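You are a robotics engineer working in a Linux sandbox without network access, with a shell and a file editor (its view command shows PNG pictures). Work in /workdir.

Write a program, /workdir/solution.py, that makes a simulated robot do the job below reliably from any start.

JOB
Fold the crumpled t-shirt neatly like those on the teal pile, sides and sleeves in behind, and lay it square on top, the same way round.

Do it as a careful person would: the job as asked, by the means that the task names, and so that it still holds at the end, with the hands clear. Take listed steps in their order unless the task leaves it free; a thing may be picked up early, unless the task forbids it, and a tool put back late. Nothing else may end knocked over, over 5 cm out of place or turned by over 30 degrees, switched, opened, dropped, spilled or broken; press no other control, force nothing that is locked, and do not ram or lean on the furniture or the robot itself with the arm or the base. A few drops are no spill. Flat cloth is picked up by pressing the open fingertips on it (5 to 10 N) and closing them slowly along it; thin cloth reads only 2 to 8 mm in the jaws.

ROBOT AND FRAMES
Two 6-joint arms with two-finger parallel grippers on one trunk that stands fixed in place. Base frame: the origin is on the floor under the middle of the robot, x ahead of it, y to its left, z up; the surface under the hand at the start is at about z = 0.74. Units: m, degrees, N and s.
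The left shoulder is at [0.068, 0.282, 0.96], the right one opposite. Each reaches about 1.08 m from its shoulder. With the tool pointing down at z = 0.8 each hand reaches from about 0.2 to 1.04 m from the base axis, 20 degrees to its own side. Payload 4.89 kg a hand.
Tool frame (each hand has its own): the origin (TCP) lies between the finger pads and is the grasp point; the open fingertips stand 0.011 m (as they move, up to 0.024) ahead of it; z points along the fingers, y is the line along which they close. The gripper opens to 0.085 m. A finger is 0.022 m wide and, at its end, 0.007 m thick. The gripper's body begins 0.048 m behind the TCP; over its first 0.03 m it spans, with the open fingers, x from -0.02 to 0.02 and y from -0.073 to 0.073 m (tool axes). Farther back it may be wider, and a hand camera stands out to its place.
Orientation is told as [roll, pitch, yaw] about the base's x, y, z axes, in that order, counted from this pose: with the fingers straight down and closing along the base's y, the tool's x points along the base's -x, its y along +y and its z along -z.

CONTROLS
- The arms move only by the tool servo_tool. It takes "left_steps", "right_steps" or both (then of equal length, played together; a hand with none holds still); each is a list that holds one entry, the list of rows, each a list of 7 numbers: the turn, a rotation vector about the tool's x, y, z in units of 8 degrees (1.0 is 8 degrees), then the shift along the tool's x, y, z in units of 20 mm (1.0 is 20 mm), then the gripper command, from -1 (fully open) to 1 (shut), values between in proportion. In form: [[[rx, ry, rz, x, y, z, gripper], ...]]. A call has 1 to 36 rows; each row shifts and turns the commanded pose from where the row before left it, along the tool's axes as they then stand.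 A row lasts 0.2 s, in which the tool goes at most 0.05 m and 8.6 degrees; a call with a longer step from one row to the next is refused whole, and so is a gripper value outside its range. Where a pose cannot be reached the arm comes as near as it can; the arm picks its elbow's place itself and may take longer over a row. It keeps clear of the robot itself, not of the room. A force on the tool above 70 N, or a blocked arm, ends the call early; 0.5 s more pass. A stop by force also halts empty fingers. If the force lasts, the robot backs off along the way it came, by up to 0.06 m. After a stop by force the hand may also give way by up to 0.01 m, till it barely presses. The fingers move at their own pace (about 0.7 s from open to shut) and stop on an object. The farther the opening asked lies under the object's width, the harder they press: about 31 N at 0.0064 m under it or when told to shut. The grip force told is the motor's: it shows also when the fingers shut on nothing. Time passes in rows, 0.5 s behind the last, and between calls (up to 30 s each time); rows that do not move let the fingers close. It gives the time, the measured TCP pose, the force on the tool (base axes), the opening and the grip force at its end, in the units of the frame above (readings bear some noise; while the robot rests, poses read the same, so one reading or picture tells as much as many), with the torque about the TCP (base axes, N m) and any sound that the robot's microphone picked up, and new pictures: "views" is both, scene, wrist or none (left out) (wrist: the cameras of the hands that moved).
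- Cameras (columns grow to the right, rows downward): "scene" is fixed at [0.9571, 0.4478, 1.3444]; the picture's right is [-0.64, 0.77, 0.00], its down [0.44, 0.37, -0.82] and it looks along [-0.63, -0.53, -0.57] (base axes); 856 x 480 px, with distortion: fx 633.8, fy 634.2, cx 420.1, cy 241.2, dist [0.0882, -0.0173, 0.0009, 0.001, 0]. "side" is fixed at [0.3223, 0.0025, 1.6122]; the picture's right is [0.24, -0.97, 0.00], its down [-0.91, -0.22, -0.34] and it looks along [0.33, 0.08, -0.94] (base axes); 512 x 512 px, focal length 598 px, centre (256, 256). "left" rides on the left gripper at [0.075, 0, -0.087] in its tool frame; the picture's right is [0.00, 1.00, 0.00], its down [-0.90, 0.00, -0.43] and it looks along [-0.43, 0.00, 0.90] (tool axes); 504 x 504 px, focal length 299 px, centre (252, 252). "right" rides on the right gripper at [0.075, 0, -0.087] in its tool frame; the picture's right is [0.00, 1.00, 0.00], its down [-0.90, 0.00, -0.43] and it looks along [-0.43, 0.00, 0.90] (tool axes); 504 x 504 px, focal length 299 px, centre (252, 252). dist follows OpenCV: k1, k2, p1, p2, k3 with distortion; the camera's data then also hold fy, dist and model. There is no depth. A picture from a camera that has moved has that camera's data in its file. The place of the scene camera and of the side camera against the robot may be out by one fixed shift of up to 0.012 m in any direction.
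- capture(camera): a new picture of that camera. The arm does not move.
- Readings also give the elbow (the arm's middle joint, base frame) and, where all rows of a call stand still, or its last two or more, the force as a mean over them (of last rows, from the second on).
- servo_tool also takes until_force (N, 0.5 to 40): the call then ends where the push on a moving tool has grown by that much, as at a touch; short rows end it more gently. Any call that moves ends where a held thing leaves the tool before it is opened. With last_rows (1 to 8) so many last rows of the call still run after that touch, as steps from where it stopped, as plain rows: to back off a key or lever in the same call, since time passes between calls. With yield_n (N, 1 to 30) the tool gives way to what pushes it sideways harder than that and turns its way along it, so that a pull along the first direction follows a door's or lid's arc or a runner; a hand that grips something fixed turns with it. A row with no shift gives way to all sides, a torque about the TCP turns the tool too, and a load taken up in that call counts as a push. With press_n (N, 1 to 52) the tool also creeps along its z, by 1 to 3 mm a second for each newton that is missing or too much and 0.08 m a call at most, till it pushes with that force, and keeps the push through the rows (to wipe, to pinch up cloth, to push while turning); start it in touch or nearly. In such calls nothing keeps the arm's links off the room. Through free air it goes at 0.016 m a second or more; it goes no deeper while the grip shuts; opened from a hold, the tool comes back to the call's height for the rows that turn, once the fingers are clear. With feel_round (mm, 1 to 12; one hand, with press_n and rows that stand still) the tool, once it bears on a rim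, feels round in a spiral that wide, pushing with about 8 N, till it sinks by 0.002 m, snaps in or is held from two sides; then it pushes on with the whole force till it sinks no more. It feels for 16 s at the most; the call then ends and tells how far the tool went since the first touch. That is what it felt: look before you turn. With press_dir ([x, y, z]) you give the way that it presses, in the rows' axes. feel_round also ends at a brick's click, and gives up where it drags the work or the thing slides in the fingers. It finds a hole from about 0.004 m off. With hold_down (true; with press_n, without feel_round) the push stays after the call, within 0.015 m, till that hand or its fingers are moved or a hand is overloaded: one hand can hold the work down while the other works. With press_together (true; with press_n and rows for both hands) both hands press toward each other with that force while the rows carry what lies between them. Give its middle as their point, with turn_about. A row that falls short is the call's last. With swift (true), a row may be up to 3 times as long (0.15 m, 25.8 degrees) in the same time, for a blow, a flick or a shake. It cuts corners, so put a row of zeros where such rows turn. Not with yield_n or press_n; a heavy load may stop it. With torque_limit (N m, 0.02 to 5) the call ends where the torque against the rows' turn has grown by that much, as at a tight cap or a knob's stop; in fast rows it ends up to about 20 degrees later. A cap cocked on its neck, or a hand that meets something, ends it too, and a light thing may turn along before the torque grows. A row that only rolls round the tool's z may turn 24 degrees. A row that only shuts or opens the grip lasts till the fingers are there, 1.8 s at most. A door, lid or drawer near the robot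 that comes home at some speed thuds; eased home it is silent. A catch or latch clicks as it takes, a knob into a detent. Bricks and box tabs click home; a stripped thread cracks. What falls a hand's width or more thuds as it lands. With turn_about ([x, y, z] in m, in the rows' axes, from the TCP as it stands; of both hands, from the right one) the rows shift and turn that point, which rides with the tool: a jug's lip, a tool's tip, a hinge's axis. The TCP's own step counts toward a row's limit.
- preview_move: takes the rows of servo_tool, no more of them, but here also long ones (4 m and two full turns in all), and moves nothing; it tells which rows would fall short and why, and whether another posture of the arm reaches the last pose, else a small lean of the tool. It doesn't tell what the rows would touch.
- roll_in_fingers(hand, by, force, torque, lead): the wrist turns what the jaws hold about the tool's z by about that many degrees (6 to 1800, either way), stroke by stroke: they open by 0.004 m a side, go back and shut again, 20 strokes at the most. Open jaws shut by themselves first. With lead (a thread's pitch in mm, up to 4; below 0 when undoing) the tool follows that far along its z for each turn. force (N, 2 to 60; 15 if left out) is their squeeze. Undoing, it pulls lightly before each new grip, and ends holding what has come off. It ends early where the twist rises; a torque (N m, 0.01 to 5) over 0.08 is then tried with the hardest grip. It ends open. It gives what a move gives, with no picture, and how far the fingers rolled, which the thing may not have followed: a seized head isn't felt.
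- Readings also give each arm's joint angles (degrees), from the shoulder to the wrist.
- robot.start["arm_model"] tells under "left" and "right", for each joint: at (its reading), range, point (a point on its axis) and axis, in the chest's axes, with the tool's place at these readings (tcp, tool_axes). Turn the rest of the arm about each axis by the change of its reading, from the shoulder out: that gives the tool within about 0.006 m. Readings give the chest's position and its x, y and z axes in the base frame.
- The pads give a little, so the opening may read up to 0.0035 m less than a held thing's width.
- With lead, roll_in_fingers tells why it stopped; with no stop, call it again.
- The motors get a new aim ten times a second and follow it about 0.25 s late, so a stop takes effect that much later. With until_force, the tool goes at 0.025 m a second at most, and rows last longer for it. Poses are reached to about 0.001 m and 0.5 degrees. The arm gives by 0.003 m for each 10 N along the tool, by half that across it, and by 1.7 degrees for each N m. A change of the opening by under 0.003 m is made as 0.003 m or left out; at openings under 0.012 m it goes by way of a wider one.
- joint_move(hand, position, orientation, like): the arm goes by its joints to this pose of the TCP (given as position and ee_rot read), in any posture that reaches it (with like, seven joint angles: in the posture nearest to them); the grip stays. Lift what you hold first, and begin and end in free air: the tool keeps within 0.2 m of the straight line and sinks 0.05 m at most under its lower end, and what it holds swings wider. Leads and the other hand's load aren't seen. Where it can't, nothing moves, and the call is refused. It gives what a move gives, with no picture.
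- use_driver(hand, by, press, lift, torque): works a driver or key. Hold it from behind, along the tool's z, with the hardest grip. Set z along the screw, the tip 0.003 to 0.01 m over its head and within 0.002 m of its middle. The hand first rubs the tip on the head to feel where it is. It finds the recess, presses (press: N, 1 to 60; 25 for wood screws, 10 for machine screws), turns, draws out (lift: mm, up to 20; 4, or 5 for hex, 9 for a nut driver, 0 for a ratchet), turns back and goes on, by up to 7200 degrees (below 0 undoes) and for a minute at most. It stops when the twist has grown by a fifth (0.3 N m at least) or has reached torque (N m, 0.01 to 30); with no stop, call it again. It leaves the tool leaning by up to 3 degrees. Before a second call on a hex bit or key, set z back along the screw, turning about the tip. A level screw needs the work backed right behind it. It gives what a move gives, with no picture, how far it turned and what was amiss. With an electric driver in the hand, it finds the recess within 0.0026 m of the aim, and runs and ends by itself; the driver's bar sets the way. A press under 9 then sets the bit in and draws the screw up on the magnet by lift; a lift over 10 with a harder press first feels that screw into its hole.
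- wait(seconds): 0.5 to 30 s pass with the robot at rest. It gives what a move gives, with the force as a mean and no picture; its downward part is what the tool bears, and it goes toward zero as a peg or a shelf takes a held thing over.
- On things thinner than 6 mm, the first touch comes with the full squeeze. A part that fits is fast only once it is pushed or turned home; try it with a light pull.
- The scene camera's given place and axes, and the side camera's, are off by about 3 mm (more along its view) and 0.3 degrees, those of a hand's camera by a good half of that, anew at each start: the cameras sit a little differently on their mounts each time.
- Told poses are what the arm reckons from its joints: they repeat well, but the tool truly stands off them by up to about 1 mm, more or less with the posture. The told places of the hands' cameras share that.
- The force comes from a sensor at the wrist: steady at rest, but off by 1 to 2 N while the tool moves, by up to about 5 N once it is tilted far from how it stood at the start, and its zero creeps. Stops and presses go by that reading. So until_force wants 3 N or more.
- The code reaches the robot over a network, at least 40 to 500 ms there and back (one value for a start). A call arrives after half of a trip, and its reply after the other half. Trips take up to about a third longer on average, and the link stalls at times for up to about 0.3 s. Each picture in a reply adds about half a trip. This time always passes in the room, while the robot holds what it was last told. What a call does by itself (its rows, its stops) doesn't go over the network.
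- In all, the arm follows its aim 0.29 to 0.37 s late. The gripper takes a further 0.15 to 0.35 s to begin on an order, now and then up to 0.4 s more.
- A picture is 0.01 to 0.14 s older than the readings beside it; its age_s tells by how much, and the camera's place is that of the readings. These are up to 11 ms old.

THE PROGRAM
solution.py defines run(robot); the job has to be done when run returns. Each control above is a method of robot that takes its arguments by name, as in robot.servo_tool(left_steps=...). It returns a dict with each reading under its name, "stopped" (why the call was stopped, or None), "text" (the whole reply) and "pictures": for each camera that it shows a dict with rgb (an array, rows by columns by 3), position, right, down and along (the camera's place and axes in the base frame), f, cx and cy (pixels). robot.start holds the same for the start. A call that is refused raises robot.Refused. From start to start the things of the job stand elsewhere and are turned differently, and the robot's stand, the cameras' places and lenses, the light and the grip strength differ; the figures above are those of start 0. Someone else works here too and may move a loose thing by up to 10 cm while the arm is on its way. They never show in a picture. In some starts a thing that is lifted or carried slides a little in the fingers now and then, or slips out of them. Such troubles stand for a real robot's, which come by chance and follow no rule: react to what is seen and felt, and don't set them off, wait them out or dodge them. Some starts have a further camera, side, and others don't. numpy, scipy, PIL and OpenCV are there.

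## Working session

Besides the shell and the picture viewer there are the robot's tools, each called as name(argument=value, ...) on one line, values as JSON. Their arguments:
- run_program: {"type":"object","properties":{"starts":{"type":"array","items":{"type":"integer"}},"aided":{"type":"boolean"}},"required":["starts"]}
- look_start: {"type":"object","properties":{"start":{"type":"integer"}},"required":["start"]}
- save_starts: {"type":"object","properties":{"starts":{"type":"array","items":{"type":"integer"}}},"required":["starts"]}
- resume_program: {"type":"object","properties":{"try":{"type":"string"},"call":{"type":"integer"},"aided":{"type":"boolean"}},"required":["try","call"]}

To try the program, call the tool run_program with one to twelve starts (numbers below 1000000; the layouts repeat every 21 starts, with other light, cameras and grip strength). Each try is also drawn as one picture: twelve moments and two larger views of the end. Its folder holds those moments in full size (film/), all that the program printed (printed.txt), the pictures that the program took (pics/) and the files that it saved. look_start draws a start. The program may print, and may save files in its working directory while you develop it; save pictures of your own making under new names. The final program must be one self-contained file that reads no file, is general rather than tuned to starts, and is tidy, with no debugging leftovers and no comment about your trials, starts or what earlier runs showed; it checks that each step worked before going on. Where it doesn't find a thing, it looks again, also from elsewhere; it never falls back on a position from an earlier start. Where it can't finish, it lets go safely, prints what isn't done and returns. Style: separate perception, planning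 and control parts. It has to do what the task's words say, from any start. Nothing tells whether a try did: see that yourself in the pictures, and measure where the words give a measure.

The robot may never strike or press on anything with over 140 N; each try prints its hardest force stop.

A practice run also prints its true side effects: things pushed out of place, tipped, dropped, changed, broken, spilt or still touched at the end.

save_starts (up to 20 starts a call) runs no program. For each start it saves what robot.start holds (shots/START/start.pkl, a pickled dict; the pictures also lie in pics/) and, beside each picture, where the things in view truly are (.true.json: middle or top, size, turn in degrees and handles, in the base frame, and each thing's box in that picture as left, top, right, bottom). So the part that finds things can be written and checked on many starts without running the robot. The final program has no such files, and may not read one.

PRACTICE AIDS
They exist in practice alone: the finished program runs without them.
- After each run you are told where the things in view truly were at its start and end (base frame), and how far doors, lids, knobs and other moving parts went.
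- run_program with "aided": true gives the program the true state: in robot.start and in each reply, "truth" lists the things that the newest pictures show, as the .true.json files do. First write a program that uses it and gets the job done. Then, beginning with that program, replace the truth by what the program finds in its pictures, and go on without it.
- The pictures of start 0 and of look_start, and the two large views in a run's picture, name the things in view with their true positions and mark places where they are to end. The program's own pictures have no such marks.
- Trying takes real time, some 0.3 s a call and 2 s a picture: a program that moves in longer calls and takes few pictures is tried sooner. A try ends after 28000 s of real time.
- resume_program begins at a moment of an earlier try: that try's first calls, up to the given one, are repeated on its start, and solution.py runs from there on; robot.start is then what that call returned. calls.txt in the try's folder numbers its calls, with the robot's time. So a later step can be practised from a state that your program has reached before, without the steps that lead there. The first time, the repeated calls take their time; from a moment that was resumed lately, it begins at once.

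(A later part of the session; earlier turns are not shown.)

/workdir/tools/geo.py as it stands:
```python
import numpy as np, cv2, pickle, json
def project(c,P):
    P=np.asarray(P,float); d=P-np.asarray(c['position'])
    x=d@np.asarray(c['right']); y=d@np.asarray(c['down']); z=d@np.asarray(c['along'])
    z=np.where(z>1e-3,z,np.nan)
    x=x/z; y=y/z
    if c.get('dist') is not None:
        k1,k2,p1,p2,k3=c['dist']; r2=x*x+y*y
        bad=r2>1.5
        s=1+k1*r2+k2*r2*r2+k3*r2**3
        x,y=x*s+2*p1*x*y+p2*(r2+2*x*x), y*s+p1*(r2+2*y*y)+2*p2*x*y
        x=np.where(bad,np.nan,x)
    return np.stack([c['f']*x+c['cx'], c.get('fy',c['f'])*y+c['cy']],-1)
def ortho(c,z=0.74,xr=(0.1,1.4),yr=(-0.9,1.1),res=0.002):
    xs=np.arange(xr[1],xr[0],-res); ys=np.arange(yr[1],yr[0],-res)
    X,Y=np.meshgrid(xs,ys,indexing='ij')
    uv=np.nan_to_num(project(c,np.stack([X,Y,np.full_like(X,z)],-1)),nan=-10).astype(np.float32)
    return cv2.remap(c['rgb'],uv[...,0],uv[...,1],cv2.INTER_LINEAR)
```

run_program(starts=[0,2,6,7,8,11])

```text
start 0: the program ran to its end; ended at 462 s after 110 calls; force stops 0; side effects: none; picture: runs/016_start0/film.png
truly, at the start (base frame, m): teal t-shirt middle [0.633, 0.031, 0.766], its own corners (two of the hem, then the upper outer ends) [[0.579, 0.006, 0.746], [0.603, 0.054, 0.742], [0.644, -0.002, 0.741], [0.627, 0.177, 0.747]], the middle of its top edge [0.672, 0.071, 0.742], 20% lying open; folded teal t-shirt middle [0.587, -0.219, 0.771], turned -82.0 degrees; folded teal t-shirt middle [0.599, -0.207, 0.75], turned -84.0 degrees
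truly, at the end (base frame, m): teal t-shirt middle [0.621, -0.219, 0.803], its own corners (two of the hem, then the upper outer ends) [[0.633, -0.114, 0.783], [0.679, -0.279, 0.783], [0.713, -0.24, 0.762], [0.714, -0.157, 0.764]], the middle of its top edge [0.706, -0.203, 0.79], 24% lying open; folded teal t-shirt middle [0.587, -0.219, 0.771], turned -82.0 degrees; folded teal t-shirt middle [0.599, -0.207, 0.75], turned -84.0 degrees
[0, 0, -17] F1 g50.4 | r [0.48, -0.359, 1.124] [0, 0, 0] F1 g50.0 
[106] stack/grasp/pinch/press t=444.7 real=2557 l [0.67, 0.164, 0.766] [0, 0, -17] F6 g3.6 | r [0.48, -0.359, 1.124] [0, 0, 0] F1 g50.0 
[107] stack t=450.5 real=2589 l [0.714, -0.192, 1.072] [9, -12, -82] F1 g3.6 | r [0.481, -0.359, 1.124] [0, 0, 0] F1 g50.0 
[108] stack t=455.3 real=2618 l [0.47, -0.235, 0.817] [45, 0, -81] F2 g3.6 | r [0.481, -0.36, 1.124] [0, 0, 0] F1 g50.0 
[109] stack/release t=458.1 real=2633 l [0.44, -0.238, 0.887] [45, 0, -82] F2 g21.6 | r [0.48, -0.36, 1.124] [0, 0, 0] F1 g50.0 
[110] final t=461.9 real=2636 l [0.501, 0.234, 1.124] [0, 0, 0] F1 g84.8 | r [0.659, -0.216, 1.124] [0, 10, 0] F0 g84.8 
.......................................................................................................................................................................................................................................................................................................................................................................................................................................................................................................................................................................................................................................................................................................................................................................................................................................................................................................................................................................................................................................................................................................................................................................................................................................................................................................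.................................................................................................................................................................................................................................................................................................................................................................................................................................................................................................................................................................

start 2: the program ran to its end; ended at 204 s after 56 calls; force stops 0; side effects: none; picture: runs/016_start2/film.png
truly, at the start (base frame, m): teal t-shirt middle [0.518, 0.02, 0.766], its own corners (two of the hem, then the upper outer ends) [[0.463, -0.004, 0.746], [0.489, 0.044, 0.742], [0.528, -0.013, 0.741], [0.515, 0.166, 0.747]], the middle of its top edge [0.557, 0.059, 0.742], 21% lying open; folded teal t-shirt middle [0.505, -0.364, 0.771], turned -70.0 degrees; folded teal t-shirt middle [0.514, -0.353, 0.75], turned -72.0 degrees
truly, at the end (base frame, m): teal t-shirt middle [0.549, -0.355, 0.8], its own corners (two of the hem, then the upper outer ends) [[0.599, -0.242, 0.768], [0.6, -0.379, 0.784], [0.653, -0.369, 0.751], [0.623, -0.25, 0.748]], the middle of its top edge [0.623, -0.325, 0.773], 23% lying open; folded teal t-shirt middle [0.505, -0.364, 0.771], turned -70.0 degrees; folded teal t-shirt middle [0.514, -0.353, 0.75], turned -72.0 degrees
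] [30, -11, -52] F4 g40.4 | r [0.528, -0.359, 1.133] [-7, 42, -3] F1 g40.4 
[53] look t=196.7 real=1250 l [0.457, -0.266, 1.034] [30, -11, -52] F3 g85.2 | r [0.534, -0.359, 1.139] [-6, 39, -2] F1 g84.8  REACH row 1 (row 1: the arm would meet the other arm; short by 0.046 m and 6.0 degrees)
FAILED the left hand fell short
[54] let_go t=197.9 real=1251 l [0.457, -0.266, 1.034] [30, -11, -52] F4 g85.2 | r [0.534, -0.359, 1.139] [-6, 39, -2] F1 g84.8 
[55] let_go t=200.6 real=1253 l [0.457, -0.266, 1.034] [30, -11, -52] F4 g40.0 | r [0.534, -0.359, 1.139] [-6, 39, -2] F1 g40.0 
[56] final t=203.4 real=1257 l [0.5, 0.086, 1.126] [0, 0, 0] F1 g85.2 | r [0.584, -0.363, 1.125] [0, 10, 0] F0 g85.2 
.....................................................................................................................................................................................................................................................................................................................................................................................................................................................................................................................................................................................................................................................................................................................................................................................................................................................................................................................................................................................................................................................................................................................................................................................................................................................................................................................................................................................................................................................................................................................................................................................................................................................................................................................................................................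...................................................................................................

start 6: the program ran to its end; ended at 181 s after 48 calls; force stops 0; side effects: none; picture: runs/016_start6/film.png
truly, at the start (base frame, m): teal t-shirt middle [0.777, 0.442, 0.766], its own corners (two of the hem, then the upper outer ends) [[0.726, 0.412, 0.746], [0.746, 0.462, 0.742], [0.791, 0.41, 0.741], [0.758, 0.587, 0.747]], the middle of its top edge [0.813, 0.485, 0.742], 20% lying open; folded teal t-shirt middle [0.799, 0.083, 0.771], turned -72.0 degrees
truly, at the end (base frame, m): teal t-shirt middle [0.831, 0.093, 0.803], its own corners (two of the hem, then the upper outer ends) [[0.826, 0.203, 0.785], [0.887, 0.026, 0.784], [0.937, 0.055, 0.76], [0.902, 0.208, 0.753]], the middle of its top edge [0.904, 0.138, 0.782], 23% lying open; folded teal t-shirt middle [0.799, 0.083, 0.771], turned -72.0 degrees; folded teal t-shirt middle [0.808, 0.096, 0.75], turned -75.0 degrees
0.768] [0, 0, -18] F1 g50.0 | r [0.481, -0.361, 1.126] [0, 0, 0] F1 g50.4 
[44] stack/grasp/pinch/press t=164.4 real=1043 l [0.737, 0.483, 0.766] [0, 0, -18] F6 g4.8 | r [0.481, -0.361, 1.126] [0, 0, 0] F1 g50.4 
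[45] stack t=170.3 real=1084 l [0.92, 0.125, 1.072] [16, -12, -74] F2 g4.4 | r [0.481, -0.36, 1.126] [0, 0, 0] F0 g50.4 
[46] stack t=174.6 real=1118 l [0.688, 0.047, 0.816] [45, 0, -72] F3 g4.0 | r [0.481, -0.36, 1.126] [0, 0, 0] F0 g50.4 
[47] stack/release t=177.1 real=1135 l [0.66, 0.038, 0.886] [45, 0, -72] F4 g22.0 | r [0.481, -0.36, 1.126] [0, 0, 0] F1 g50.4 
[48] final t=180.6 real=1140 l [0.5, 0.533, 1.124] [0, 0, 0] F1 g85.2 | r [0.727, 0.048, 1.125] [3, -6, 0] F1 g85.2 
........................................................................................................................................................................................................................................................................................................................................................................................................................................................................................................................................................................................................................................................................................................................................................................................................................................................................................................................................................................................................................................................................................................................................................................................................................................................................................................................................................................................................................................................................................................................................................................................................................................................................................................................................................................................................................................................................

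start 7: the program ran to its end; ended at 203 s after 48 calls; force stops 0; side effects: none; picture: runs/016_start7/film.png
truly, at the start (base frame, m): teal t-shirt middle [0.694, -0.043, 0.766], its own corners (two of the hem, then the upper outer ends) [[0.634, -0.042, 0.746], [0.677, -0.01, 0.742], [0.69, -0.077, 0.741], [0.751, 0.092, 0.747]], the middle of its top edge [0.746, -0.024, 0.742], 21% lying open; folded teal t-shirt middle [0.72, -0.367, 0.771], turned -73.0 degrees; folded teal t-shirt middle [0.73, -0.354, 0.75], turned -75.0 degrees
truly, at the end (base frame, m): teal t-shirt middle [0.753, -0.359, 0.801], its own corners (two of the hem, then the upper outer ends) [[0.761, -0.247, 0.783], [0.83, -0.424, 0.784], [0.857, -0.343, 0.767], [0.825, -0.257, 0.75]], the middle of its top edge [0.832, -0.338, 0.787], 24% lying open; folded teal t-shirt middle [0.72, -0.367, 0.771], turned -73.0 degrees; folded teal t-shirt middle [0.73, -0.354, 0.75], turned -75.0 degrees
36, 1.125] [0, 0, 0] F1 g50.4 | r [0.685, 0.063, 0.768] [0, 0, -17] F1 g50.0 
[44] stack/grasp/pinch/press t=186.5 real=1238 l [0.481, 0.36, 1.125] [0, 0, 0] F0 g50.4 | r [0.685, 0.064, 0.766] [0, 0, -18] F5 g4.0 
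[45] stack t=192.5 real=1279 l [0.481, 0.36, 1.124] [0, 0, 0] F1 g50.4 | r [0.851, -0.324, 1.074] [0, 0, -72] F1 g4.0 
[46] stack t=197.0 real=1311 l [0.481, 0.36, 1.125] [0, 0, 0] F1 g50.4 | r [0.61, -0.4, 0.817] [45, 0, -73] F3 g3.6 
[47] stack/release t=199.6 real=1324 l [0.481, 0.36, 1.125] [0, 0, 0] F0 g50.4 | r [0.581, -0.409, 0.886] [45, 0, -73] F3 g21.6 
[48] final t=203.1 real=1328 l [0.501, 0.084, 1.124] [0, 0, 0] F0 g85.2 | r [0.796, -0.365, 1.124] [0, 10, 0] F2 g85.2 
........................................................................................................................................................................................................................................................................................................................................................................................................................................................................................................................................................................................................................................................................................................................................................................................................................................................................................................................................................................................................................................................................................................................................................................................................................................................................................................................................................................................................................................................................................................................................................................................................................................................................................................................................................................................................................................................................

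start 8: the program ran to its end; ended at 197 s after 48 calls; force stops 0; side effects: none; picture: runs/016_start8/film.png
truly, at the start (base frame, m): teal t-shirt middle [0.869, 0.24, 0.766], its own corners (two of the hem, then the upper outer ends) [[0.827, 0.196, 0.746], [0.833, 0.25, 0.742], [0.891, 0.213, 0.741], [0.808, 0.373, 0.747]], the middle of its top edge [0.89, 0.291, 0.742], 20% lying open; folded teal t-shirt middle [0.867, -0.072, 0.771], turned -97.0 degrees
truly, at the end (base frame, m): teal t-shirt middle [0.893, -0.063, 0.804], its own corners (two of the hem, then the upper outer ends) [[0.952, 0.013, 0.783], [0.904, -0.115, 0.783], [0.994, -0.113, 0.782], [1.008, -0.01, 0.75]], the middle of its top edge [0.972, -0.087, 0.787], 21% lying open; folded teal t-shirt middle [0.867, -0.072, 0.771], turned -97.0 degrees; folded teal t-shirt middle [0.876, -0.075, 0.75], turned -100.0 degrees
68] [0, 0, -8] F1 g49.9 | r [0.481, -0.36, 1.125] [0, 0, 0] F0 g50.4 
[44] stack/grasp/pinch/press t=178.7 real=1172 l [0.789, 0.324, 0.766] [0, 0, -8] F6 g4.4 | r [0.481, -0.36, 1.125] [0, 0, 0] F1 g50.4 
[45] stack t=185.3 real=1218 l [0.98, -0.078, 1.06] [53, -17, -106] F5 g4.4 | r [0.481, -0.36, 1.125] [0, 0, 0] F1 g50.4 
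[46] stack t=190.0 real=1251 l [0.748, -0.054, 0.816] [45, 0, -97] F4 g4.4 | r [0.481, -0.36, 1.125] [0, 0, 0] F1 g50.4 
[47] stack/release t=192.7 real=1272 l [0.718, -0.051, 0.886] [45, 0, -97] F4 g22.3 | r [0.481, -0.36, 1.125] [0, 0, 0] F0 g50.4 
[48] final t=196.7 real=1278 l [0.501, 0.382, 1.125] [0, 0, 0] F1 g85.1 | r [0.792, -0.069, 1.123] [0, -6, 0] F1 g85.1 
........................................................................................................................................................................................................................................................................................................................................................................................................................................................................................................................................................................................................................................................................................................................................................................................................................................................................................................................................................................................................................................................................................................................................................................................................................................................................................................................................................................................................................................................................................................................................................................................................................................................................................................................................................................................................................................................................

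start 11: the program ran to its end; ended at 191 s after 58 calls; force stops 0; side effects: none; picture: runs/016_start11/film.png
truly, at the start (base frame, m): teal t-shirt middle [0.415, 0.069, 0.766], its own corners (two of the hem, then the upper outer ends) [[0.363, 0.038, 0.746], [0.383, 0.088, 0.742], [0.429, 0.037, 0.741], [0.393, 0.213, 0.747]], the middle of its top edge [0.449, 0.112, 0.742], 20% lying open; folded teal t-shirt middle [0.517, -0.323, 0.771], turned -74.0 degrees; folded teal t-shirt middle [0.527, -0.31, 0.75], turned -77.0 degrees
truly, at the end (base frame, m): teal t-shirt middle [0.553, -0.312, 0.803], its own corners (two of the hem, then the upper outer ends) [[0.613, -0.251, 0.783], [0.576, -0.325, 0.791], [0.64, -0.314, 0.779], [0.621, -0.216, 0.741]], the middle of its top edge [0.633, -0.313, 0.788], 21% lying open; folded teal t-shirt middle [0.517, -0.323, 0.771], turned -74.0 degrees; folded teal t-shirt middle [0.527, -0.31, 0.75], turned -77.0 degrees
5] [0, -4, 0] F1 g40.0 | r [0.59, -0.323, 1.175] [0, 10, 0] F0 g40.5 
[54] look t=182.4 real=1134 l [0.613, 0.066, 1.305] [0, 0, 0] F0 g85.3 | r [0.59, -0.322, 1.175] [0, 10, 0] F1 g85.3 
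[55] look t=184.2 real=1137 l [0.551, 0.066, 1.366] [0, -4, 0] F1 g85.3 | r [0.59, -0.322, 1.175] [0, 10, 0] F1 g85.3 
FAILED the shirt is not in sight
[56] let_go t=185.5 real=1139 l [0.551, 0.066, 1.365] [0, -4, 0] F1 g85.3 | r [0.59, -0.322, 1.174] [0, 10, 0] F1 g85.3 
[57] let_go t=188.2 real=1142 l [0.551, 0.066, 1.366] [0, -4, 0] F1 g40.5 | r [0.59, -0.322, 1.175] [0, 10, 0] F1 g40.0 
[58] final t=190.4 real=1144 l [0.5, 0.128, 1.124] [0, 0, 0] F0 g85.3 | r [0.59, -0.322, 1.125] [0, 10, 0] F1 g85.3 
........................................................................................................................................................................................................................................................................................................................................................................................................................................................................................................................................................................................................................................................................................................................................................................................................................................................................................................................................................................................................................................................................................................................................................................................................................................................................................................................................................................................................................................................................................................................................................................................................................................................................................................................................................................................................................................................................
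```

View /workdir/runs/016_start7/film.png

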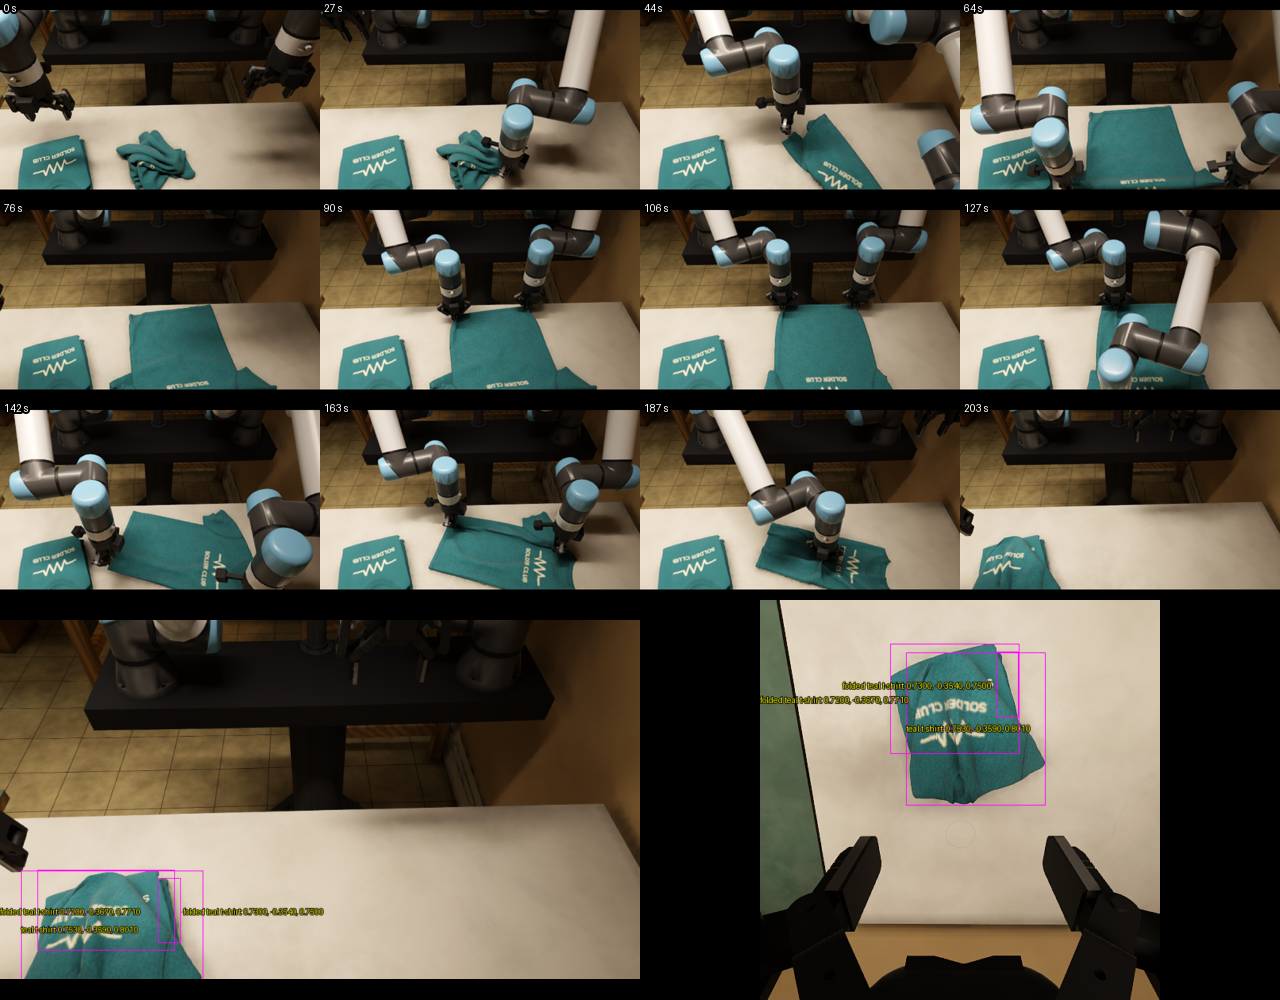

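```bash
cd /workdir; for s in 0 2 6 7 8 11; do echo == $s; grep -v '^\[' runs/016_start$s/printed.txt | grep -v '^\.\.\.' | cut -c1-250; done
```

```text
== 0
ROOM 0.3740000000000002 1.140000000000001 0.6260000000000012 ([0.584, -0.217], 8.5)
SHIRT area 0.033 whole True mark None hem None corners [[0.54, -0.044], [0.56, 0.122]] pile ([0.586, -0.217], 8.5)
STEP shake_out
SHIRT area 0.052 whole True mark None hem None corners [[0.578, 0.072], [0.654, 0.294]] pile ([0.586, -0.217], 8.5)
STEP shake_out
SHIRT area 0.058 whole True mark None hem None corners [[0.476, 0.06], [0.486, 0.142]] pile ([0.586, -0.217], 8.5)
STEP shake_out
SHIRT area 0.122 whole True mark None hem ([0.385, 0.158], 0.3) corners [[0.386, -0.014], [0.384, 0.33]] pile ([0.586, -0.217], 8.5)
STEP spread
SHIRT area 0.131 whole True mark ([0.702, 0.24], 9.0) hem ([0.384, 0.167], 0.0) corners [[0.384, 0.004], [0.384, 0.33]] pile ([0.586, -0.217], 8.5)
  OUTLINE collar 0.101 length 0.326 spread True | left print 0.112 hem 0.140 min 0.112 out 0.005 tucked False | right print 0.218 hem 0.166 min 0.177 out 0.025 tucked False
STEP tuck_right
SHIRT area 0.128 whole True mark ([0.716, 0.28], 74.0) hem None corners [[0.472, -0.032], [0.494, 0.348]] pile ([0.584, -0.217], 8.5)
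  OUTLINE collar 0.105 length 0.359 spread True | left print 0.217 hem 0.141 min 0.157 out 0.026 tucked False | right print 0.110 hem 0.088 min 0.090 out 0.003 tucked True
STEP tuck_left
SHIRT area 0.096 whole True mark ([0.7, 0.288], 75.5) hem None corners [[0.506, -0.036], [0.626, 0.39]] pile ([0.586, -0.217], 8.5)
  OUTLINE collar 0.104 length 0.365 spread True | left print 0.099 hem 0.110 min 0.099 out 0.002 tucked True | right print 0.116 hem 0.089 min 0.089 out 0.001 tucked True
STEP stack
== 2
ROOM 0.3740000000000002 1.042000000000001 0.6260000000000012 ([0.51, -0.361], 20.0)
SHIRT area 0.034 whole True mark None hem None corners [[0.422, -0.056], [0.444, 0.112]] pile ([0.51, -0.363], 20.0)
STEP shake_out
SHIRT area 0.134 whole True mark None hem ([0.406, 0.081], 0.7) corners [[0.408, -0.09], [0.404, 0.252]] pile ([0.51, -0.363], 20.0)
STEP spread
SHIRT area 0.166 whole True mark ([0.754, 0.082], 0.0) hem ([0.397, 0.087], -0.4) corners [[0.396, -0.074], [0.398, 0.248]] pile ([0.51, -0.363], 19.5)
  OUTLINE collar 0.118 length 0.360 spread True | left print 0.203 hem 0.157 min 0.166 out 0.014 tucked False | right print 0.198 hem 0.157 min 0.158 out 0.009 tucked False
STEP tuck_right
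SHIRT area 0.137 whole True mark ([0.716, 0.184], 73.0) hem None corners [[0.444, -0.104], [0.478, 0.264]] pile ([0.51, -0.363], 20.0)
  OUTLINE collar 0.119 length 0.363 spread True | left print 0.229 hem 0.157 min 0.179 out 0.028 tucked False | right print 0.103 hem 0.092 min 0.093 out 0.003 tucked True
STEP tuck_left
SHIRT area 0.095 whole True mark ([0.702, 0.192], 72.0) hem None corners [[0.504, -0.126], [0.642, 0.312]] pile ([0.51, -0.363], 20.0)
  OUTLINE collar 0.115 length 0.367 spread True | left print 0.100 hem 0.094 min 0.094 out 0.001 tucked True | right print 0.104 hem 0.103 min 0.103 out 0.002 tucked True
STEP stack
FAILED the left hand fell short
FAILED the left hand fell short
FAILED the left hand fell short
== 6
ROOM 0.4840000000000003 1.248000000000001 0.9540000000000015 ([0.798, 0.08], 17.5)
SHIRT area 0.033 whole True mark None hem None corners [[0.666, 0.388], [0.698, 0.526]] pile ([0.8, 0.082], 17.5)
STEP shake_out
SHIRT area 0.134 whole True mark None hem ([0.509, 0.467], 2.3) corners [[0.516, 0.296], [0.502, 0.638]] pile ([0.8, 0.082], 17.5)
STEP spread
SHIRT area 0.118 whole True mark ([0.732, 0.48], -1.5) hem ([0.493, 0.481], 0.3) corners [[0.494, 0.314], [0.492, 0.648]] pile ([0.8, 0.082], 17.5)
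  OUTLINE collar 0.097 length 0.242 spread True | left print 0.198 hem 0.161 min 0.164 out 0.010 tucked False | right print 0.189 hem 0.163 min 0.164 out 0.014 tucked False
STEP tuck_right
SHIRT area 0.137 whole True mark ([0.782, 0.6], 74.0) hem None corners [[0.504, 0.308], [0.532, 0.67]] pile ([0.8, 0.082], 17.5)
  OUTLINE collar 0.113 length 0.365 spread True | left print 0.228 hem 0.168 min 0.183 out 0.034 tucked False | right print 0.106 hem 0.085 min 0.083 out 0.004 tucked True
STEP tuck_left
SHIRT area 0.095 whole True mark ([0.768, 0.608], 74.0) hem None corners [[0.572, 0.284], [0.702, 0.726]] pile ([0.8, 0.082], 17.5)
  OUTLINE collar 0.109 length 0.368 spread True | left print 0.096 hem 0.100 min 0.095 out 0.004 tucked True | right print 0.111 hem 0.096 min 0.092 out 0.001 tucked True
STEP stack
== 7
ROOM 0.4340000000000003 1.192000000000001 0.5800000000000012 ([0.722, -0.366], 17.0)
SHIRT area 0.033 whole True mark None hem None corners [[0.652, -0.164], [0.572, -0.024]] pile ([0.722, -0.366], 17.5)
STEP shake_out
SHIRT area 0.123 whole True mark None hem ([0.473, 0.035], 7.8) corners [[0.494, -0.13], [0.45, 0.202]] pile ([0.722, -0.366], 17.5)
STEP spread
SHIRT area 0.162 whole True mark ([0.8, 0.068], 0.0) hem ([0.444, 0.073], -0.7) corners [[0.442, -0.092], [0.446, 0.238]] pile ([0.722, -0.366], 17.0)
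  OUTLINE collar 0.112 length 0.360 spread True | left print 0.192 hem 0.163 min 0.168 out 0.010 tucked False | right print 0.195 hem 0.155 min 0.160 out 0.011 tucked False
STEP tuck_right
SHIRT area 0.134 whole True mark ([0.734, 0.178], 73.0) hem None corners [[0.47, -0.116], [0.482, 0.25]] pile ([0.722, -0.366], 17.0)
  OUTLINE collar 0.117 length 0.360 spread True | left print 0.228 hem 0.146 min 0.170 out 0.037 tucked False | right print 0.102 hem 0.091 min 0.093 out 0.004 tucked True
STEP tuck_left
SHIRT area 0.095 whole True mark ([0.722, 0.186], 74.5) hem None corners [[0.522, -0.136], [0.654, 0.302]] pile ([0.722, -0.366], 17.5)
  OUTLINE collar 0.114 length 0.365 spread True | left print 0.101 hem 0.111 min 0.100 out 0.002 tucked True | right print 0.102 hem 0.088 min 0.089 out 0.003 tucked True
STEP stack
== 8
ROOM 0.5800000000000004 1.3420000000000012 0.7800000000000014 ([0.864, -0.069], -7.5)
SHIRT area 0.034 whole True mark None hem None corners [[0.774, 0.158], [0.794, 0.362]] pile ([0.864, -0.069], -7.5)
STEP shake_out
SHIRT area 0.125 whole True mark None hem ([0.618, 0.285], 7.0) corners [[0.636, 0.124], [0.598, 0.448]] pile ([0.864, -0.069], -7.5)
STEP spread
SHIRT area 0.12 whole True mark ([0.836, 0.3], -2.0) hem ([0.588, 0.313], -0.7) corners [[0.586, 0.154], [0.59, 0.472]] pile ([0.864, -0.069], -7.5)
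  OUTLINE collar 0.114 length 0.250 spread True | left print 0.195 hem 0.157 min 0.164 out 0.007 tucked False | right print 0.183 hem 0.153 min 0.154 out 0.024 tucked False
STEP tuck_right
SHIRT area 0.137 whole True mark ([0.814, 0.446], 82.5) hem None corners [[0.586, 0.118], [0.58, 0.51]] pile ([0.864, -0.069], -7.5)
  OUTLINE collar 0.115 length 0.360 spread True | left print 0.228 hem 0.162 min 0.181 out 0.028 tucked False | right print 0.107 hem 0.090 min 0.090 out 0.002 tucked True
STEP tuck_left
SHIRT area 0.096 whole True mark ([0.798, 0.452], 82.5) hem None corners [[0.66, 0.102], [0.716, 0.562]] pile ([0.864, -0.069], -7.5)
  OUTLINE collar 0.111 length 0.365 spread True | left print 0.096 hem 0.095 min 0.093 out 0.004 tucked True | right print 0.111 hem 0.106 min 0.107 out 0.003 tucked True
STEP stack
== 11
ROOM 0.3740000000000002 0.9420000000000007 0.6260000000000012 ([0.514, -0.324], 15.0)
SHIRT area 0.032 whole True mark None hem None corners [[0.302, 0.01], [0.332, 0.15]] pile ([0.516, -0.322], 15.0)
STEP shake_out
SHIRT area 0.128 whole True mark None hem ([0.404, 0.054], 4.1) corners [[0.416, -0.112], [0.392, 0.22]] pile ([0.516, -0.322], 15.0)
STEP spread
SHIRT area 0.161 whole True mark ([0.74, 0.084], -1.5) hem ([0.383, 0.088], -1.0) corners [[0.38, -0.076], [0.386, 0.252]] pile ([0.516, -0.322], 15.5)
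  OUTLINE collar 0.111 length 0.359 spread True | left print 0.191 hem 0.152 min 0.159 out 0.010 tucked False | right print 0.199 hem 0.163 min 0.171 out 0.022 tucked False
STEP tuck_right
SHIRT area 0.129 whole True mark ([0.716, 0.182], 71.0) hem None corners [[0.44, -0.102], [0.55, 0.29]] pile ([0.516, -0.324], 15.0)
  OUTLINE collar 0.115 length 0.361 spread True | left print 0.191 hem 0.167 min 0.172 out 0.006 tucked False | right print 0.100 hem 0.095 min 0.095 out 0.002 tucked True
STEP tuck_left
SHIRT area 0.092 whole True mark ([0.698, 0.192], 70.0) hem None corners [[0.498, -0.126], [0.634, 0.308]] pile ([0.516, -0.322], 15.5)
  OUTLINE collar 0.110 length 0.366 spread True | left print 0.094 hem 0.085 min 0.084 out 0.004 tucked True | right print 0.108 hem 0.105 min 0.105 out 0.003 tucked True
STEP stack
FAILED the left hand fell short
FAILED the shirt is not in sight
FAILED the shirt is not in sight
```

```bash
cd /workdir && ls runs/016_start7/pics | head -40; cat tools/orth.py; cat tools/mont.py; cat runs/016_start7/calls.txt | tail -20 | cut -c1-150; ls runs/016_start7/film
```

```text
000_left.json
000_left.png
000_right.json
000_right.png
000_scene.json
000_scene.png
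000_side.json
000_side.png
001_left.json
001_left.png
001_right.json
001_right.png
002_left.json
002_left.png
002_right.json
002_right.png
004_left.json
004_left.png
004_right.json
004_right.png
011_right.json
011_right.png
012_right.json
012_right.png
022_right.json
022_right.png
025_left.json
025_left.png
025_right.json
025_right.png
027_left.json
027_left.png
027_right.json
027_right.png
039_left.json
039_left.png
039_right.json
039_right.png
041_left.json
041_left.png
import sys; sys.path.insert(0,'tools')
from geo import *
# orth.py out x0 x1 y0 y1 res cols pics...
out=sys.argv[1]; x0,x1,y0,y1,res=map(float,sys.argv[2:7]); cols=int(sys.argv[7]); ims=[]
for f in sys.argv[8:]:
    c=json.load(open(f[:-4]+'.json')); c['rgb']=cv2.imread(f)
    o=ortho(c,0.743,(x0,x1),(y0,y1),res)
    for x in np.arange(np.ceil(x0*10)/10,x1,0.1):
        r=int((x1-x)/res); cv2.line(o,(0,r),(12,r),(0,0,255),1); cv2.putText(o,f'{x:.1f}',(14,r+4),0,0.4,(0,0,255),1)
        for y in np.arange(np.ceil(y0*10)/10,y1,0.1): cv2.circle(o,(int((y1-y)/res),r),1,(0,0,255),-1)
    for y in np.arange(np.ceil(y0*10)/10,y1,0.1):
        r=int((y1-y)/res); cv2.putText(o,f'{y:.1f}',(r-10,12),0,0.4,(0,0,255),1)
    cv2.putText(o,f.split('/')[-1][:-4],(40,30),0,0.5,(255,0,0),1)
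    ims.append(o)
while len(ims)%cols: ims.append(ims[0]*0)
cv2.imwrite(out,np.vstack([np.hstack(ims[i:i+cols]) for i in range(0,len(ims),cols)]),[cv2.IMWRITE_JPEG_QUALITY,90])
import sys,cv2,numpy as np
out=sys.argv[1]; cols=int(sys.argv[2]); h=int(sys.argv[3]); ims=[]
for f in sys.argv[4:]:
    im=cv2.imread(f); im=cv2.resize(im,(int(im.shape[1]*h/im.shape[0]),h),interpolation=cv2.INTER_AREA if h<im.shape[0] else cv2.INTER_CUBIC)
    cv2.putText(im,f.split('/')[-1][:-4],(3,14),0,0.5,(0,0,255),1); ims.append(im)
rows=[np.hstack(ims[i:i+cols]) for i in range(0,len(ims),cols)]
W=max(r.shape[1] for r in rows)
cv2.imwrite(out,np.vstack([np.pad(r,((0,0),(0,W-r.shape[1]),(0,0))) for r in rows]),[cv2.IMWRITE_JPEG_QUALITY,90])
29 118.2 s servo_tool
30 127.0 s servo_tool
31 131.4 s servo_tool
32 133.7 s servo_tool
33 139.3 s servo_tool
34 142.1 s servo_tool
35 145.5 s servo_tool
36 149.1 s servo_tool
37 150.7 s servo_tool
38 162.8 s servo_tool
39 167.2 s servo_tool
40 169.8 s servo_tool
41 173.3 s servo_tool
42 177.1 s servo_tool
43 178.6 s servo_tool
44 186.5 s servo_tool
45 192.5 s servo_tool
46 197.0 s servo_tool
47 199.6 s servo_tool
48 203.1 s servo_tool
00_0s.png
01_27s.png
02_44s.png
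03_64s.png
04_76s.png
05_90s.png
06_106s.png
07_127s.png
08_142s.png
09_163s.png
10_187s.png
11_203s.png
```

```bash
cd /workdir && ls runs; grep -n "def stack" -A32 src_v1/e_job.py; grep -n "def plan_stack\|def stacking" -A25 src_v1/c_plan.py
```

```text
002_start0
003_start0
004_start0
005_start0
006_start0
007_start0
008_start0
009_start0
010_start0
011_start0
012_start0
013_start0
013_start11
013_start17
013_start2
013_start4
013_start5
013_start6
013_start8
014_start0
014_start11
014_start2
014_start6
014_start7
014_start8
015_start0
015_start1
015_start3
016_start0
016_start11
016_start2
016_start6
016_start7
016_start8
192:    def stack(self, shirt, fold):
193-        """Lift the shirt across its middle and lay it on the pile, so that the hem half goes under."""
194-        self.grasp(shirt, {hand: Frame(fold.at(0, SIDE[hand] * STACK_HALF), fold.heading - SIDE[hand] * 90)
195-                           for hand in HANDS}, gap=0.05)
196-
197-        def pair(frame, ahead, z, lean=0):
198-            return {hand: self.holding(hand, frame.at(ahead, SIDE[hand] * STACK_HALF), PILE_Z + z,
199-                                       frame.heading - SIDE[hand] * 90, lean * frame.ahead) for hand in HANDS}
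200-
201-        run = self.room.run_ahead(self.room.pile, STACK_HALF, PILE_Z + 0.24, 0.13)
202-        self.follow([pair(fold, 0, 0.27)] + [pair(self.room.pile, run, 0.26)] * 4, STEADY, look=True)
203-        for hand in ("left", "right"):
204-            self.room.pile = find_pile(self.arms.picture(hand), self.room.pile, jaws_open=False) or self.room.pile
205-        pile = self.room.pile
206-        stations = [(run, 0.25, 0), (run - 0.004, 0.215, 10), (-0.07, 0.035, 40), (-0.1, 0.018, 45)]
207-        self.follow([pair(pile, *station) for station in stations], SLOW)
208-        self.arms.release(HANDS, 0.022, -0.03 * pile.ahead)
209-
210-
```

```bash
cd /workdir && F=""; for s in 2 6 7 8 11 0; do f=$(ls runs/016_start$s/pics/*_left.png | tail -4 | head -1); ls runs/016_start$s/pics/*_left.png | tail -8 | tr '\n' ' '; echo; done; grep -h "look t" runs/016_start*/printed.txt | cut -c1-30 | head -60
```

```text
runs/016_start2/pics/042_left.png runs/016_start2/pics/052_left.png runs/016_start2/pics/053_left.png runs/016_start2/pics/060_left.png runs/016_start2/pics/062_left.png runs/016_start2/pics/072_left.png runs/016_start2/pics/076_left.png runs/016_start2/pics/079_left.png 
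runs/016_start6/pics/028_left.png runs/016_start6/pics/040_left.png runs/016_start6/pics/042_left.png runs/016_start6/pics/052_left.png runs/016_start6/pics/054_left.png runs/016_start6/pics/060_left.png runs/016_start6/pics/062_left.png runs/016_start6/pics/070_left.png 
runs/016_start7/pics/027_left.png runs/016_start7/pics/039_left.png runs/016_start7/pics/041_left.png runs/016_start7/pics/051_left.png runs/016_start7/pics/052_left.png runs/016_start7/pics/059_left.png runs/016_start7/pics/061_left.png runs/016_start7/pics/069_left.png 
runs/016_start8/pics/029_left.png runs/016_start8/pics/041_left.png runs/016_start8/pics/043_left.png runs/016_start8/pics/053_left.png runs/016_start8/pics/054_left.png runs/016_start8/pics/061_left.png runs/016_start8/pics/063_left.png runs/016_start8/pics/071_left.png 
runs/016_start11/pics/052_left.png runs/016_start11/pics/059_left.png runs/016_start11/pics/060_left.png runs/016_start11/pics/071_left.png runs/016_start11/pics/072_left.png runs/016_start11/pics/076_left.png runs/016_start11/pics/077_left.png runs/016_start11/pics/080_left.png 
runs/016_start0/pics/112_left.png runs/016_start0/pics/122_left.png runs/016_start0/pics/123_left.png runs/016_start0/pics/131_left.png runs/016_start0/pics/132_left.png runs/016_start0/pics/138_left.png runs/016_start0/pics/139_left.png runs/016_start0/pics/146_left.png 
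[2] look t=6.2 real=8 l [0.578
[28] look t=117.5 real=893 l [
[29] look t=119.9 real=896 l [
[55] look t=240.4 real=1621 l 
[56] look t=242.7 real=1623 l 
[80] look t=342.5 real=2143 l 
[89] look t=378.4 real=2305 l 
[97] look t=408.9 real=2436 l 
[103] look t=430.4 real=2509 l
[2] look t=5.6 real=7 l [0.506
[18] look t=64.1 real=514 l [0
[27] look t=99.6 real=711 l [0
[35] look t=126.8 real=855 l [
[41] look t=146.0 real=949 l [
[50] look t=174.4 real=1125 l 
[51] look t=176.2 real=1127 l 
[54] look t=182.4 real=1134 l 
[55] look t=184.2 real=1137 l 
[2] look t=5.9 real=7 l [0.545
[18] look t=66.0 real=518 l [0
[27] look t=102.9 real=726 l [
[35] look t=131.4 real=897 l [
[41] look t=156.2 real=1036 l 
[50] look t=191.0 real=1243 l 
[53] look t=196.7 real=1250 l 
[2] look t=6.3 real=7 l [0.724
[18] look t=67.8 real=517 l [0
[27] look t=103.0 real=720 l [
[35] look t=132.9 real=888 l [
[41] look t=151.5 real=971 l [
[2] look t=5.7 real=7 l [0.559
[18] look t=76.1 real=590 l [0
[27] look t=113.0 real=807 l [
[35] look t=145.5 real=1010 l 
[41] look t=173.3 real=1162 l 
[2] look t=5.6 real=8 l [0.731
[18] look t=71.8 real=541 l [0
[27] look t=108.3 real=757 l [
[35] look t=139.8 real=939 l [
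[41] look t=165.3 real=1103 l 
```

View /workdir/runs/012_start0/film.png

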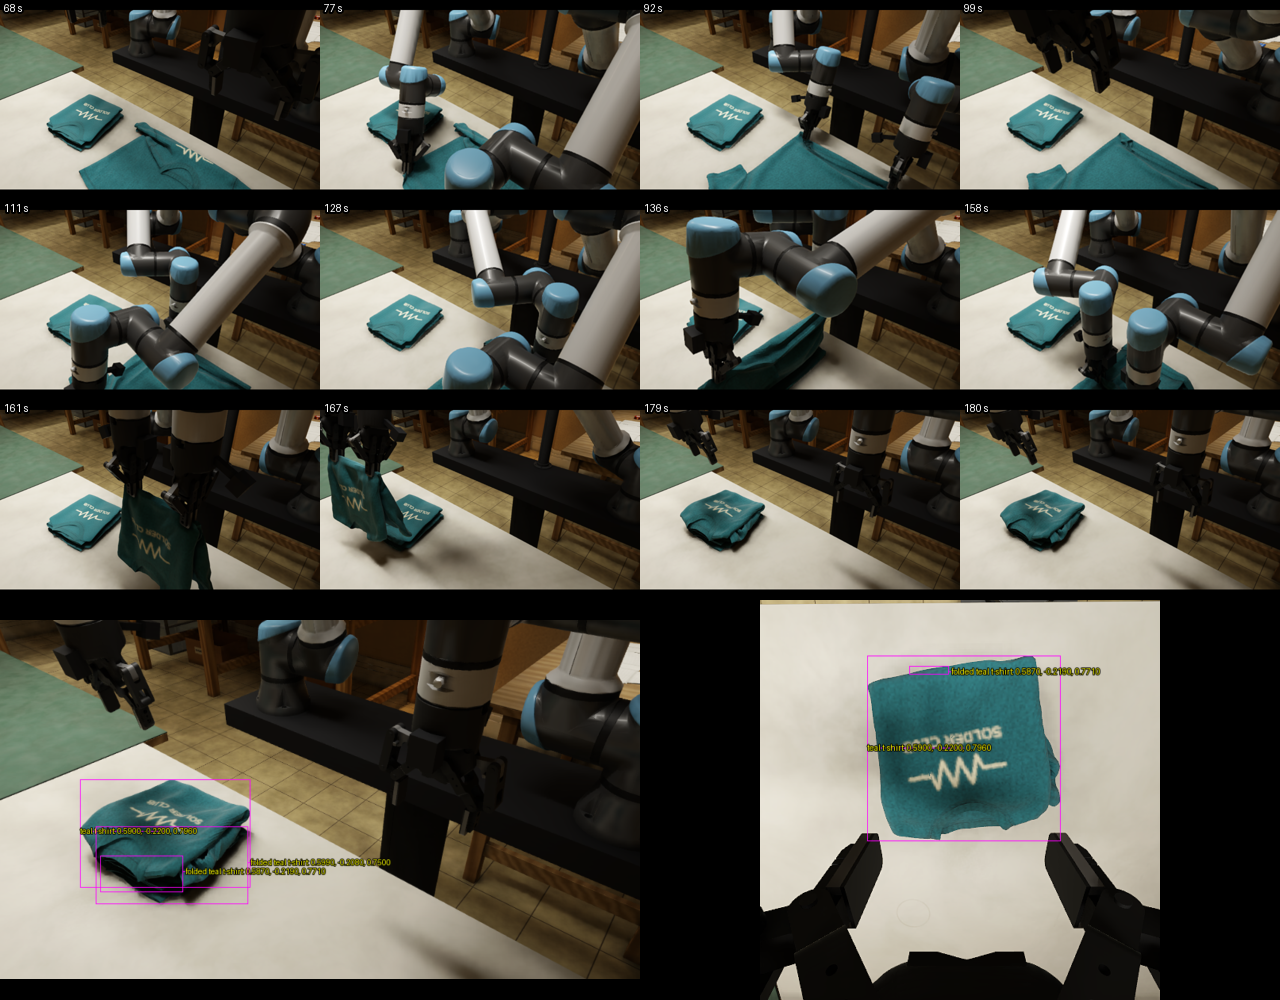

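```bash
cd /workdir && grep -n "STACK_HALF" src_v1/a_base.py src_v1/c_plan.py; cat tools/t8.py; sed -n 1,200p tools/fake.py
```

```text
src_v1/c_plan.py:122:STACK_HALF = 0.075          # half the spacing of the hands on the cross fold
src_v1/c_plan.py:155:               ("right", fold, 0.015 - STACK_HALF, 90), ("left", fold, STACK_HALF, -90)]
import pickle,time
exec(''.join(open(f'src/{f}.py').read() for f in('a_base','b_see','c_plan')))
LAY={0:(.38,.587,-.219,8,.624),1:(.53,.72,-.08,-2,.8),2:(.29,.5,-.36,20,.626),3:(.43,.66,-.05,-13,.82),4:(.53,.82,.04,27,.93),5:(.33,.64,-.42,-8,.6),6:(.48,.8,.08,18,.98),7:(.43,.72,-.37,17,.6),8:(.58,.87,-.07,-7,.8),9:(.29,.49,-.23,31,.66),10:(.44,.69,-.09,6,.78),11:(.19,.52,-.32,16,.626),12:(.48,.81,-.06,25,.83),13:(.42,.65,.01,-14,.88),14:(.54,.75,-.15,0,.72),15:(.23,.48,-.28,-9,.6),16:(.49,.68,-.08,-5,.78),17:(.53,.70,.05,-3,.93),18:(.35,.65,-.38,2,.6),19:(.38,.6,-.36,9,.6)}
src=open('src/c_plan.py').read().replace("        return Frame(origins[best], float","        print(f'{costs[best]:5.1f}/{self.crowding(origins[best]+footprint@axes[best]):.3f}',end=' ')\n        return Frame(origins[best], float"); exec(src)
def fs(f): return f'({f.origin[0]:.2f},{f.origin[1]:5.2f},{f.heading:3.0f})'
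for k,(x0,px,py,a,w) in LAY.items():
    t=time.time(); r=Room(x0,x0+.76,w,Frame((px,py),a)); print(k,end=': ')
    print(fs(plan_trail(r)),end=' | '); f=plan_spread(r); print(fs(f),f'{r.run_ahead(f,0.24,0.8,0.34):.2f} {r.run_ahead(f,0.14,HANG_Z,0.48):.2f}',end=' | '); print(fs(plan_folding(r)),stacking_hand(r),round(time.time()-t,1))
"""kinematic stand-in with scripted shirt states: python3 tools/fake.py [layouts]"""
import sys,io,contextlib
exec(open('solution.py').read())
exec([l for l in open('tools/t8.py') if l.startswith('LAY=')][0])
FLAT=[(0,.174),(.283,.174),(.28,.215),(.365,.255),(.415,.147),(.455,.065),(.467,.05),(.455,0)]
def outline(r,l):
    P=FLAT+[(a,-b) for a,b in FLAT[::-1]]
    return np.array([(a,np.clip(b,-r,l)) for a,b in P])
class Fake:
    class Refused(Exception): pass
    def __init__(s,lay):
        x0,px,py,a,w=lay; s.room=Room(x0,x0+.76,w,Frame((px,py),a)); s.t=0; s.worst=[]
        s.p={'left':np.array([.6,.32,1.0]),'right':np.array([.54,-.15,1.05])}; s.R={h:DOWNWARD.copy() for h in HANDS}; s.g={h:.085 for h in HANDS}; s.yaw={h:0 for h in HANDS}
        c=Frame((px+.03,py+.33),0); s.poly=c.to_table([(0,.146),(.1,.04),(.08,-.12),(-.03,-.1),(-.12,0)]); s.mark=None; s.start=s.rep([])
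    def pic(s,h):
        R=s.R[h]; c=dict(position=s.p[h]+R@[.075,0,-.087],right=R[:,1],down=R@[-.9026,0,-.4305],along=R@[-.4305,0,.9026],f=299.,cx=252.,cy=252.)
        im=np.full((504,504,3),(150,110,60),np.uint8); r=s.room
        def px(P,z):
            d=np.column_stack([P,np.full(len(P),z)])-c['position']; k=np.maximum(d@c['along'],0.02)
            return np.int32(np.stack([252+299*(d@c['right'])/k,252+299*(d@c['down'])/k],1)*4)
        def dense(P): P=np.array(P); return np.vstack([np.linspace(a,b,30) for a,b in zip(P,np.roll(P,-1,0))])
        def ink(m,z):
            cv2.polylines(im,[px(m.to_table(ZIGZAG),z)],False,(220,220,210),3,cv2.LINE_AA,2); cv2.fillPoly(im,[px(m.to_table(LETTERING),z)],(200,210,200),cv2.LINE_AA,2)
        cv2.fillPoly(im,[px(dense([(r.near,r.left),(r.far,r.left),(r.far,r.left-1.26),(r.near,r.left-1.26)]),.74)],(200,195,180),8,2)
        cv2.fillPoly(im,[px(dense(s.poly),.745)],(55,120,122),8,2)
        if s.mark: ink(s.mark,.745)
        cv2.fillPoly(im,[px(dense(r.pile.to_table([(.11,.1),(.11,-.1),(-.12,-.1),(-.12,.1)])),.779)],(55,120,122),8,2); ink(r.pile.moved(*PILE_PRINT),.779)
        c['rgb']=im; return c
    def rep(s,cams):
        d={'t':round(s.t,1),'stopped':None,'text':'','pictures':{c:s.pic(c) for c in cams}}
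        for h in HANDS: d.update({h+'_position':s.p[h].round(4).tolist(),h+'_ee_rot':Rotation.from_matrix(s.R[h]@DOWNWARD).as_euler('xyz',degrees=True).round(1).tolist(),h+'_force':[0,0,0],h+'_finger_gap':max(s.g[h],.003)})
        return d
    def servo_tool(s,**k):
        H=[h for h in HANDS if h+'_steps' in k]
        n=len(k[H[0]+'_steps'][0]); assert 1<=n<=36; worst={}
        if 'until_force' in k: n=min(n,8)
        at=lambda h:pose_from_reading(s.p[h],Rotation.from_matrix(s.R[h]@DOWNWARD).as_euler('xyz',degrees=True),s.yaw[h])
        for i in range(n):
            for h in H:
                r=np.array(k[h+'_steps'][0][i]); assert np.linalg.norm(r[3:6])*.02<=0.05 and np.linalg.norm(r[:3])*8<=8.6 and abs(r[6])<=1,r
                s.p[h]=s.p[h]+s.R[h]@r[3:6]*.02; s.R[h]=s.R[h]@Rotation.from_rotvec(r[:3]*8,degrees=True).as_matrix(); s.g[h]=(1-r[6])*.0425
                s.yaw[h]=at(h)[3]
            for h in H:
                q=at(h); worst.setdefault(h,[]).append((float(s.room.slack(h,q)),q.round(2).tolist()))
                worst.setdefault('pile',[]).append((max(float(s.room.from_pile(q[:2]))-.015,q[2]-PILE_Z),q.round(2).tolist()))
            worst.setdefault('arms',[]).append((float(Posture('left',at('left')).clearance(Posture('right',at('right')))),at('left').round(2).tolist()+at('right').round(2).tolist()))
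        for h,w in worst.items():
            if min(w)[0]<0.0: print('LOW',h,round(min(w)[0],3),min(w)[1])
        s.t+=0.2*n+.7
        return s.rep(H if k.get('views') else [])
def after(name,fn):
    old=getattr(Folding,name)
    def new(self,*a,**k):
        r=old(self,*a,**k); fn(self); return r
    new.__name__=name; setattr(Folding,name,new)
def lay(f,r,l,mark=True): W.poly=f.to_table(outline(r,l)); W.mark=f.moved(HEM_TO_PRINT) if mark else None
def cone(j): W.poly=plan_trail(j.room).to_table([(.54,0),(.2,.1),(.02,0.03),(.1,-.02),(.04,-.1),(.3,-.08)])
after('trail',cone)
after('hang_between_corners',lambda j:lay(plan_spread(j.room).moved(0.02),1,1,False))
def spr(j):
    f=plan_spread(j.room); cut=0.487-j.room.run_ahead(f,.15,HANG_Z+.02,.487); lay(f.moved(-cut),1,1); L=f.to_local(W.poly); L[:,0]=np.maximum(L[:,0],0); W.poly=f.to_table(L)
after('spread',spr)
after('tuck_right',lambda j:lay(plan_folding(j.room),.103,1))
after('tuck_left',lambda j:lay(plan_folding(j.room),.103,.103))
verbose='-v' in sys.argv
for k in [int(a) for a in sys.argv[1:] if a!='-v'] or LAY:
    W=Fake(LAY[k]); out=io.StringIO()
    try:
        with contextlib.redirect_stdout(out): run(W)
    finally:
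        L=out.getvalue().split('\n'); print('== layout',k,'t',round(W.t))
        for i,l in enumerate(L):
            if verbose: print(l[:190])
            elif l.startswith('LOW'): print(l,'@',next(m for m in L[i:]+['[ ?'] if m[:1]=='[').split()[1])
            elif 'FAILED' in l or 'WOULD' in l: print(l)
```

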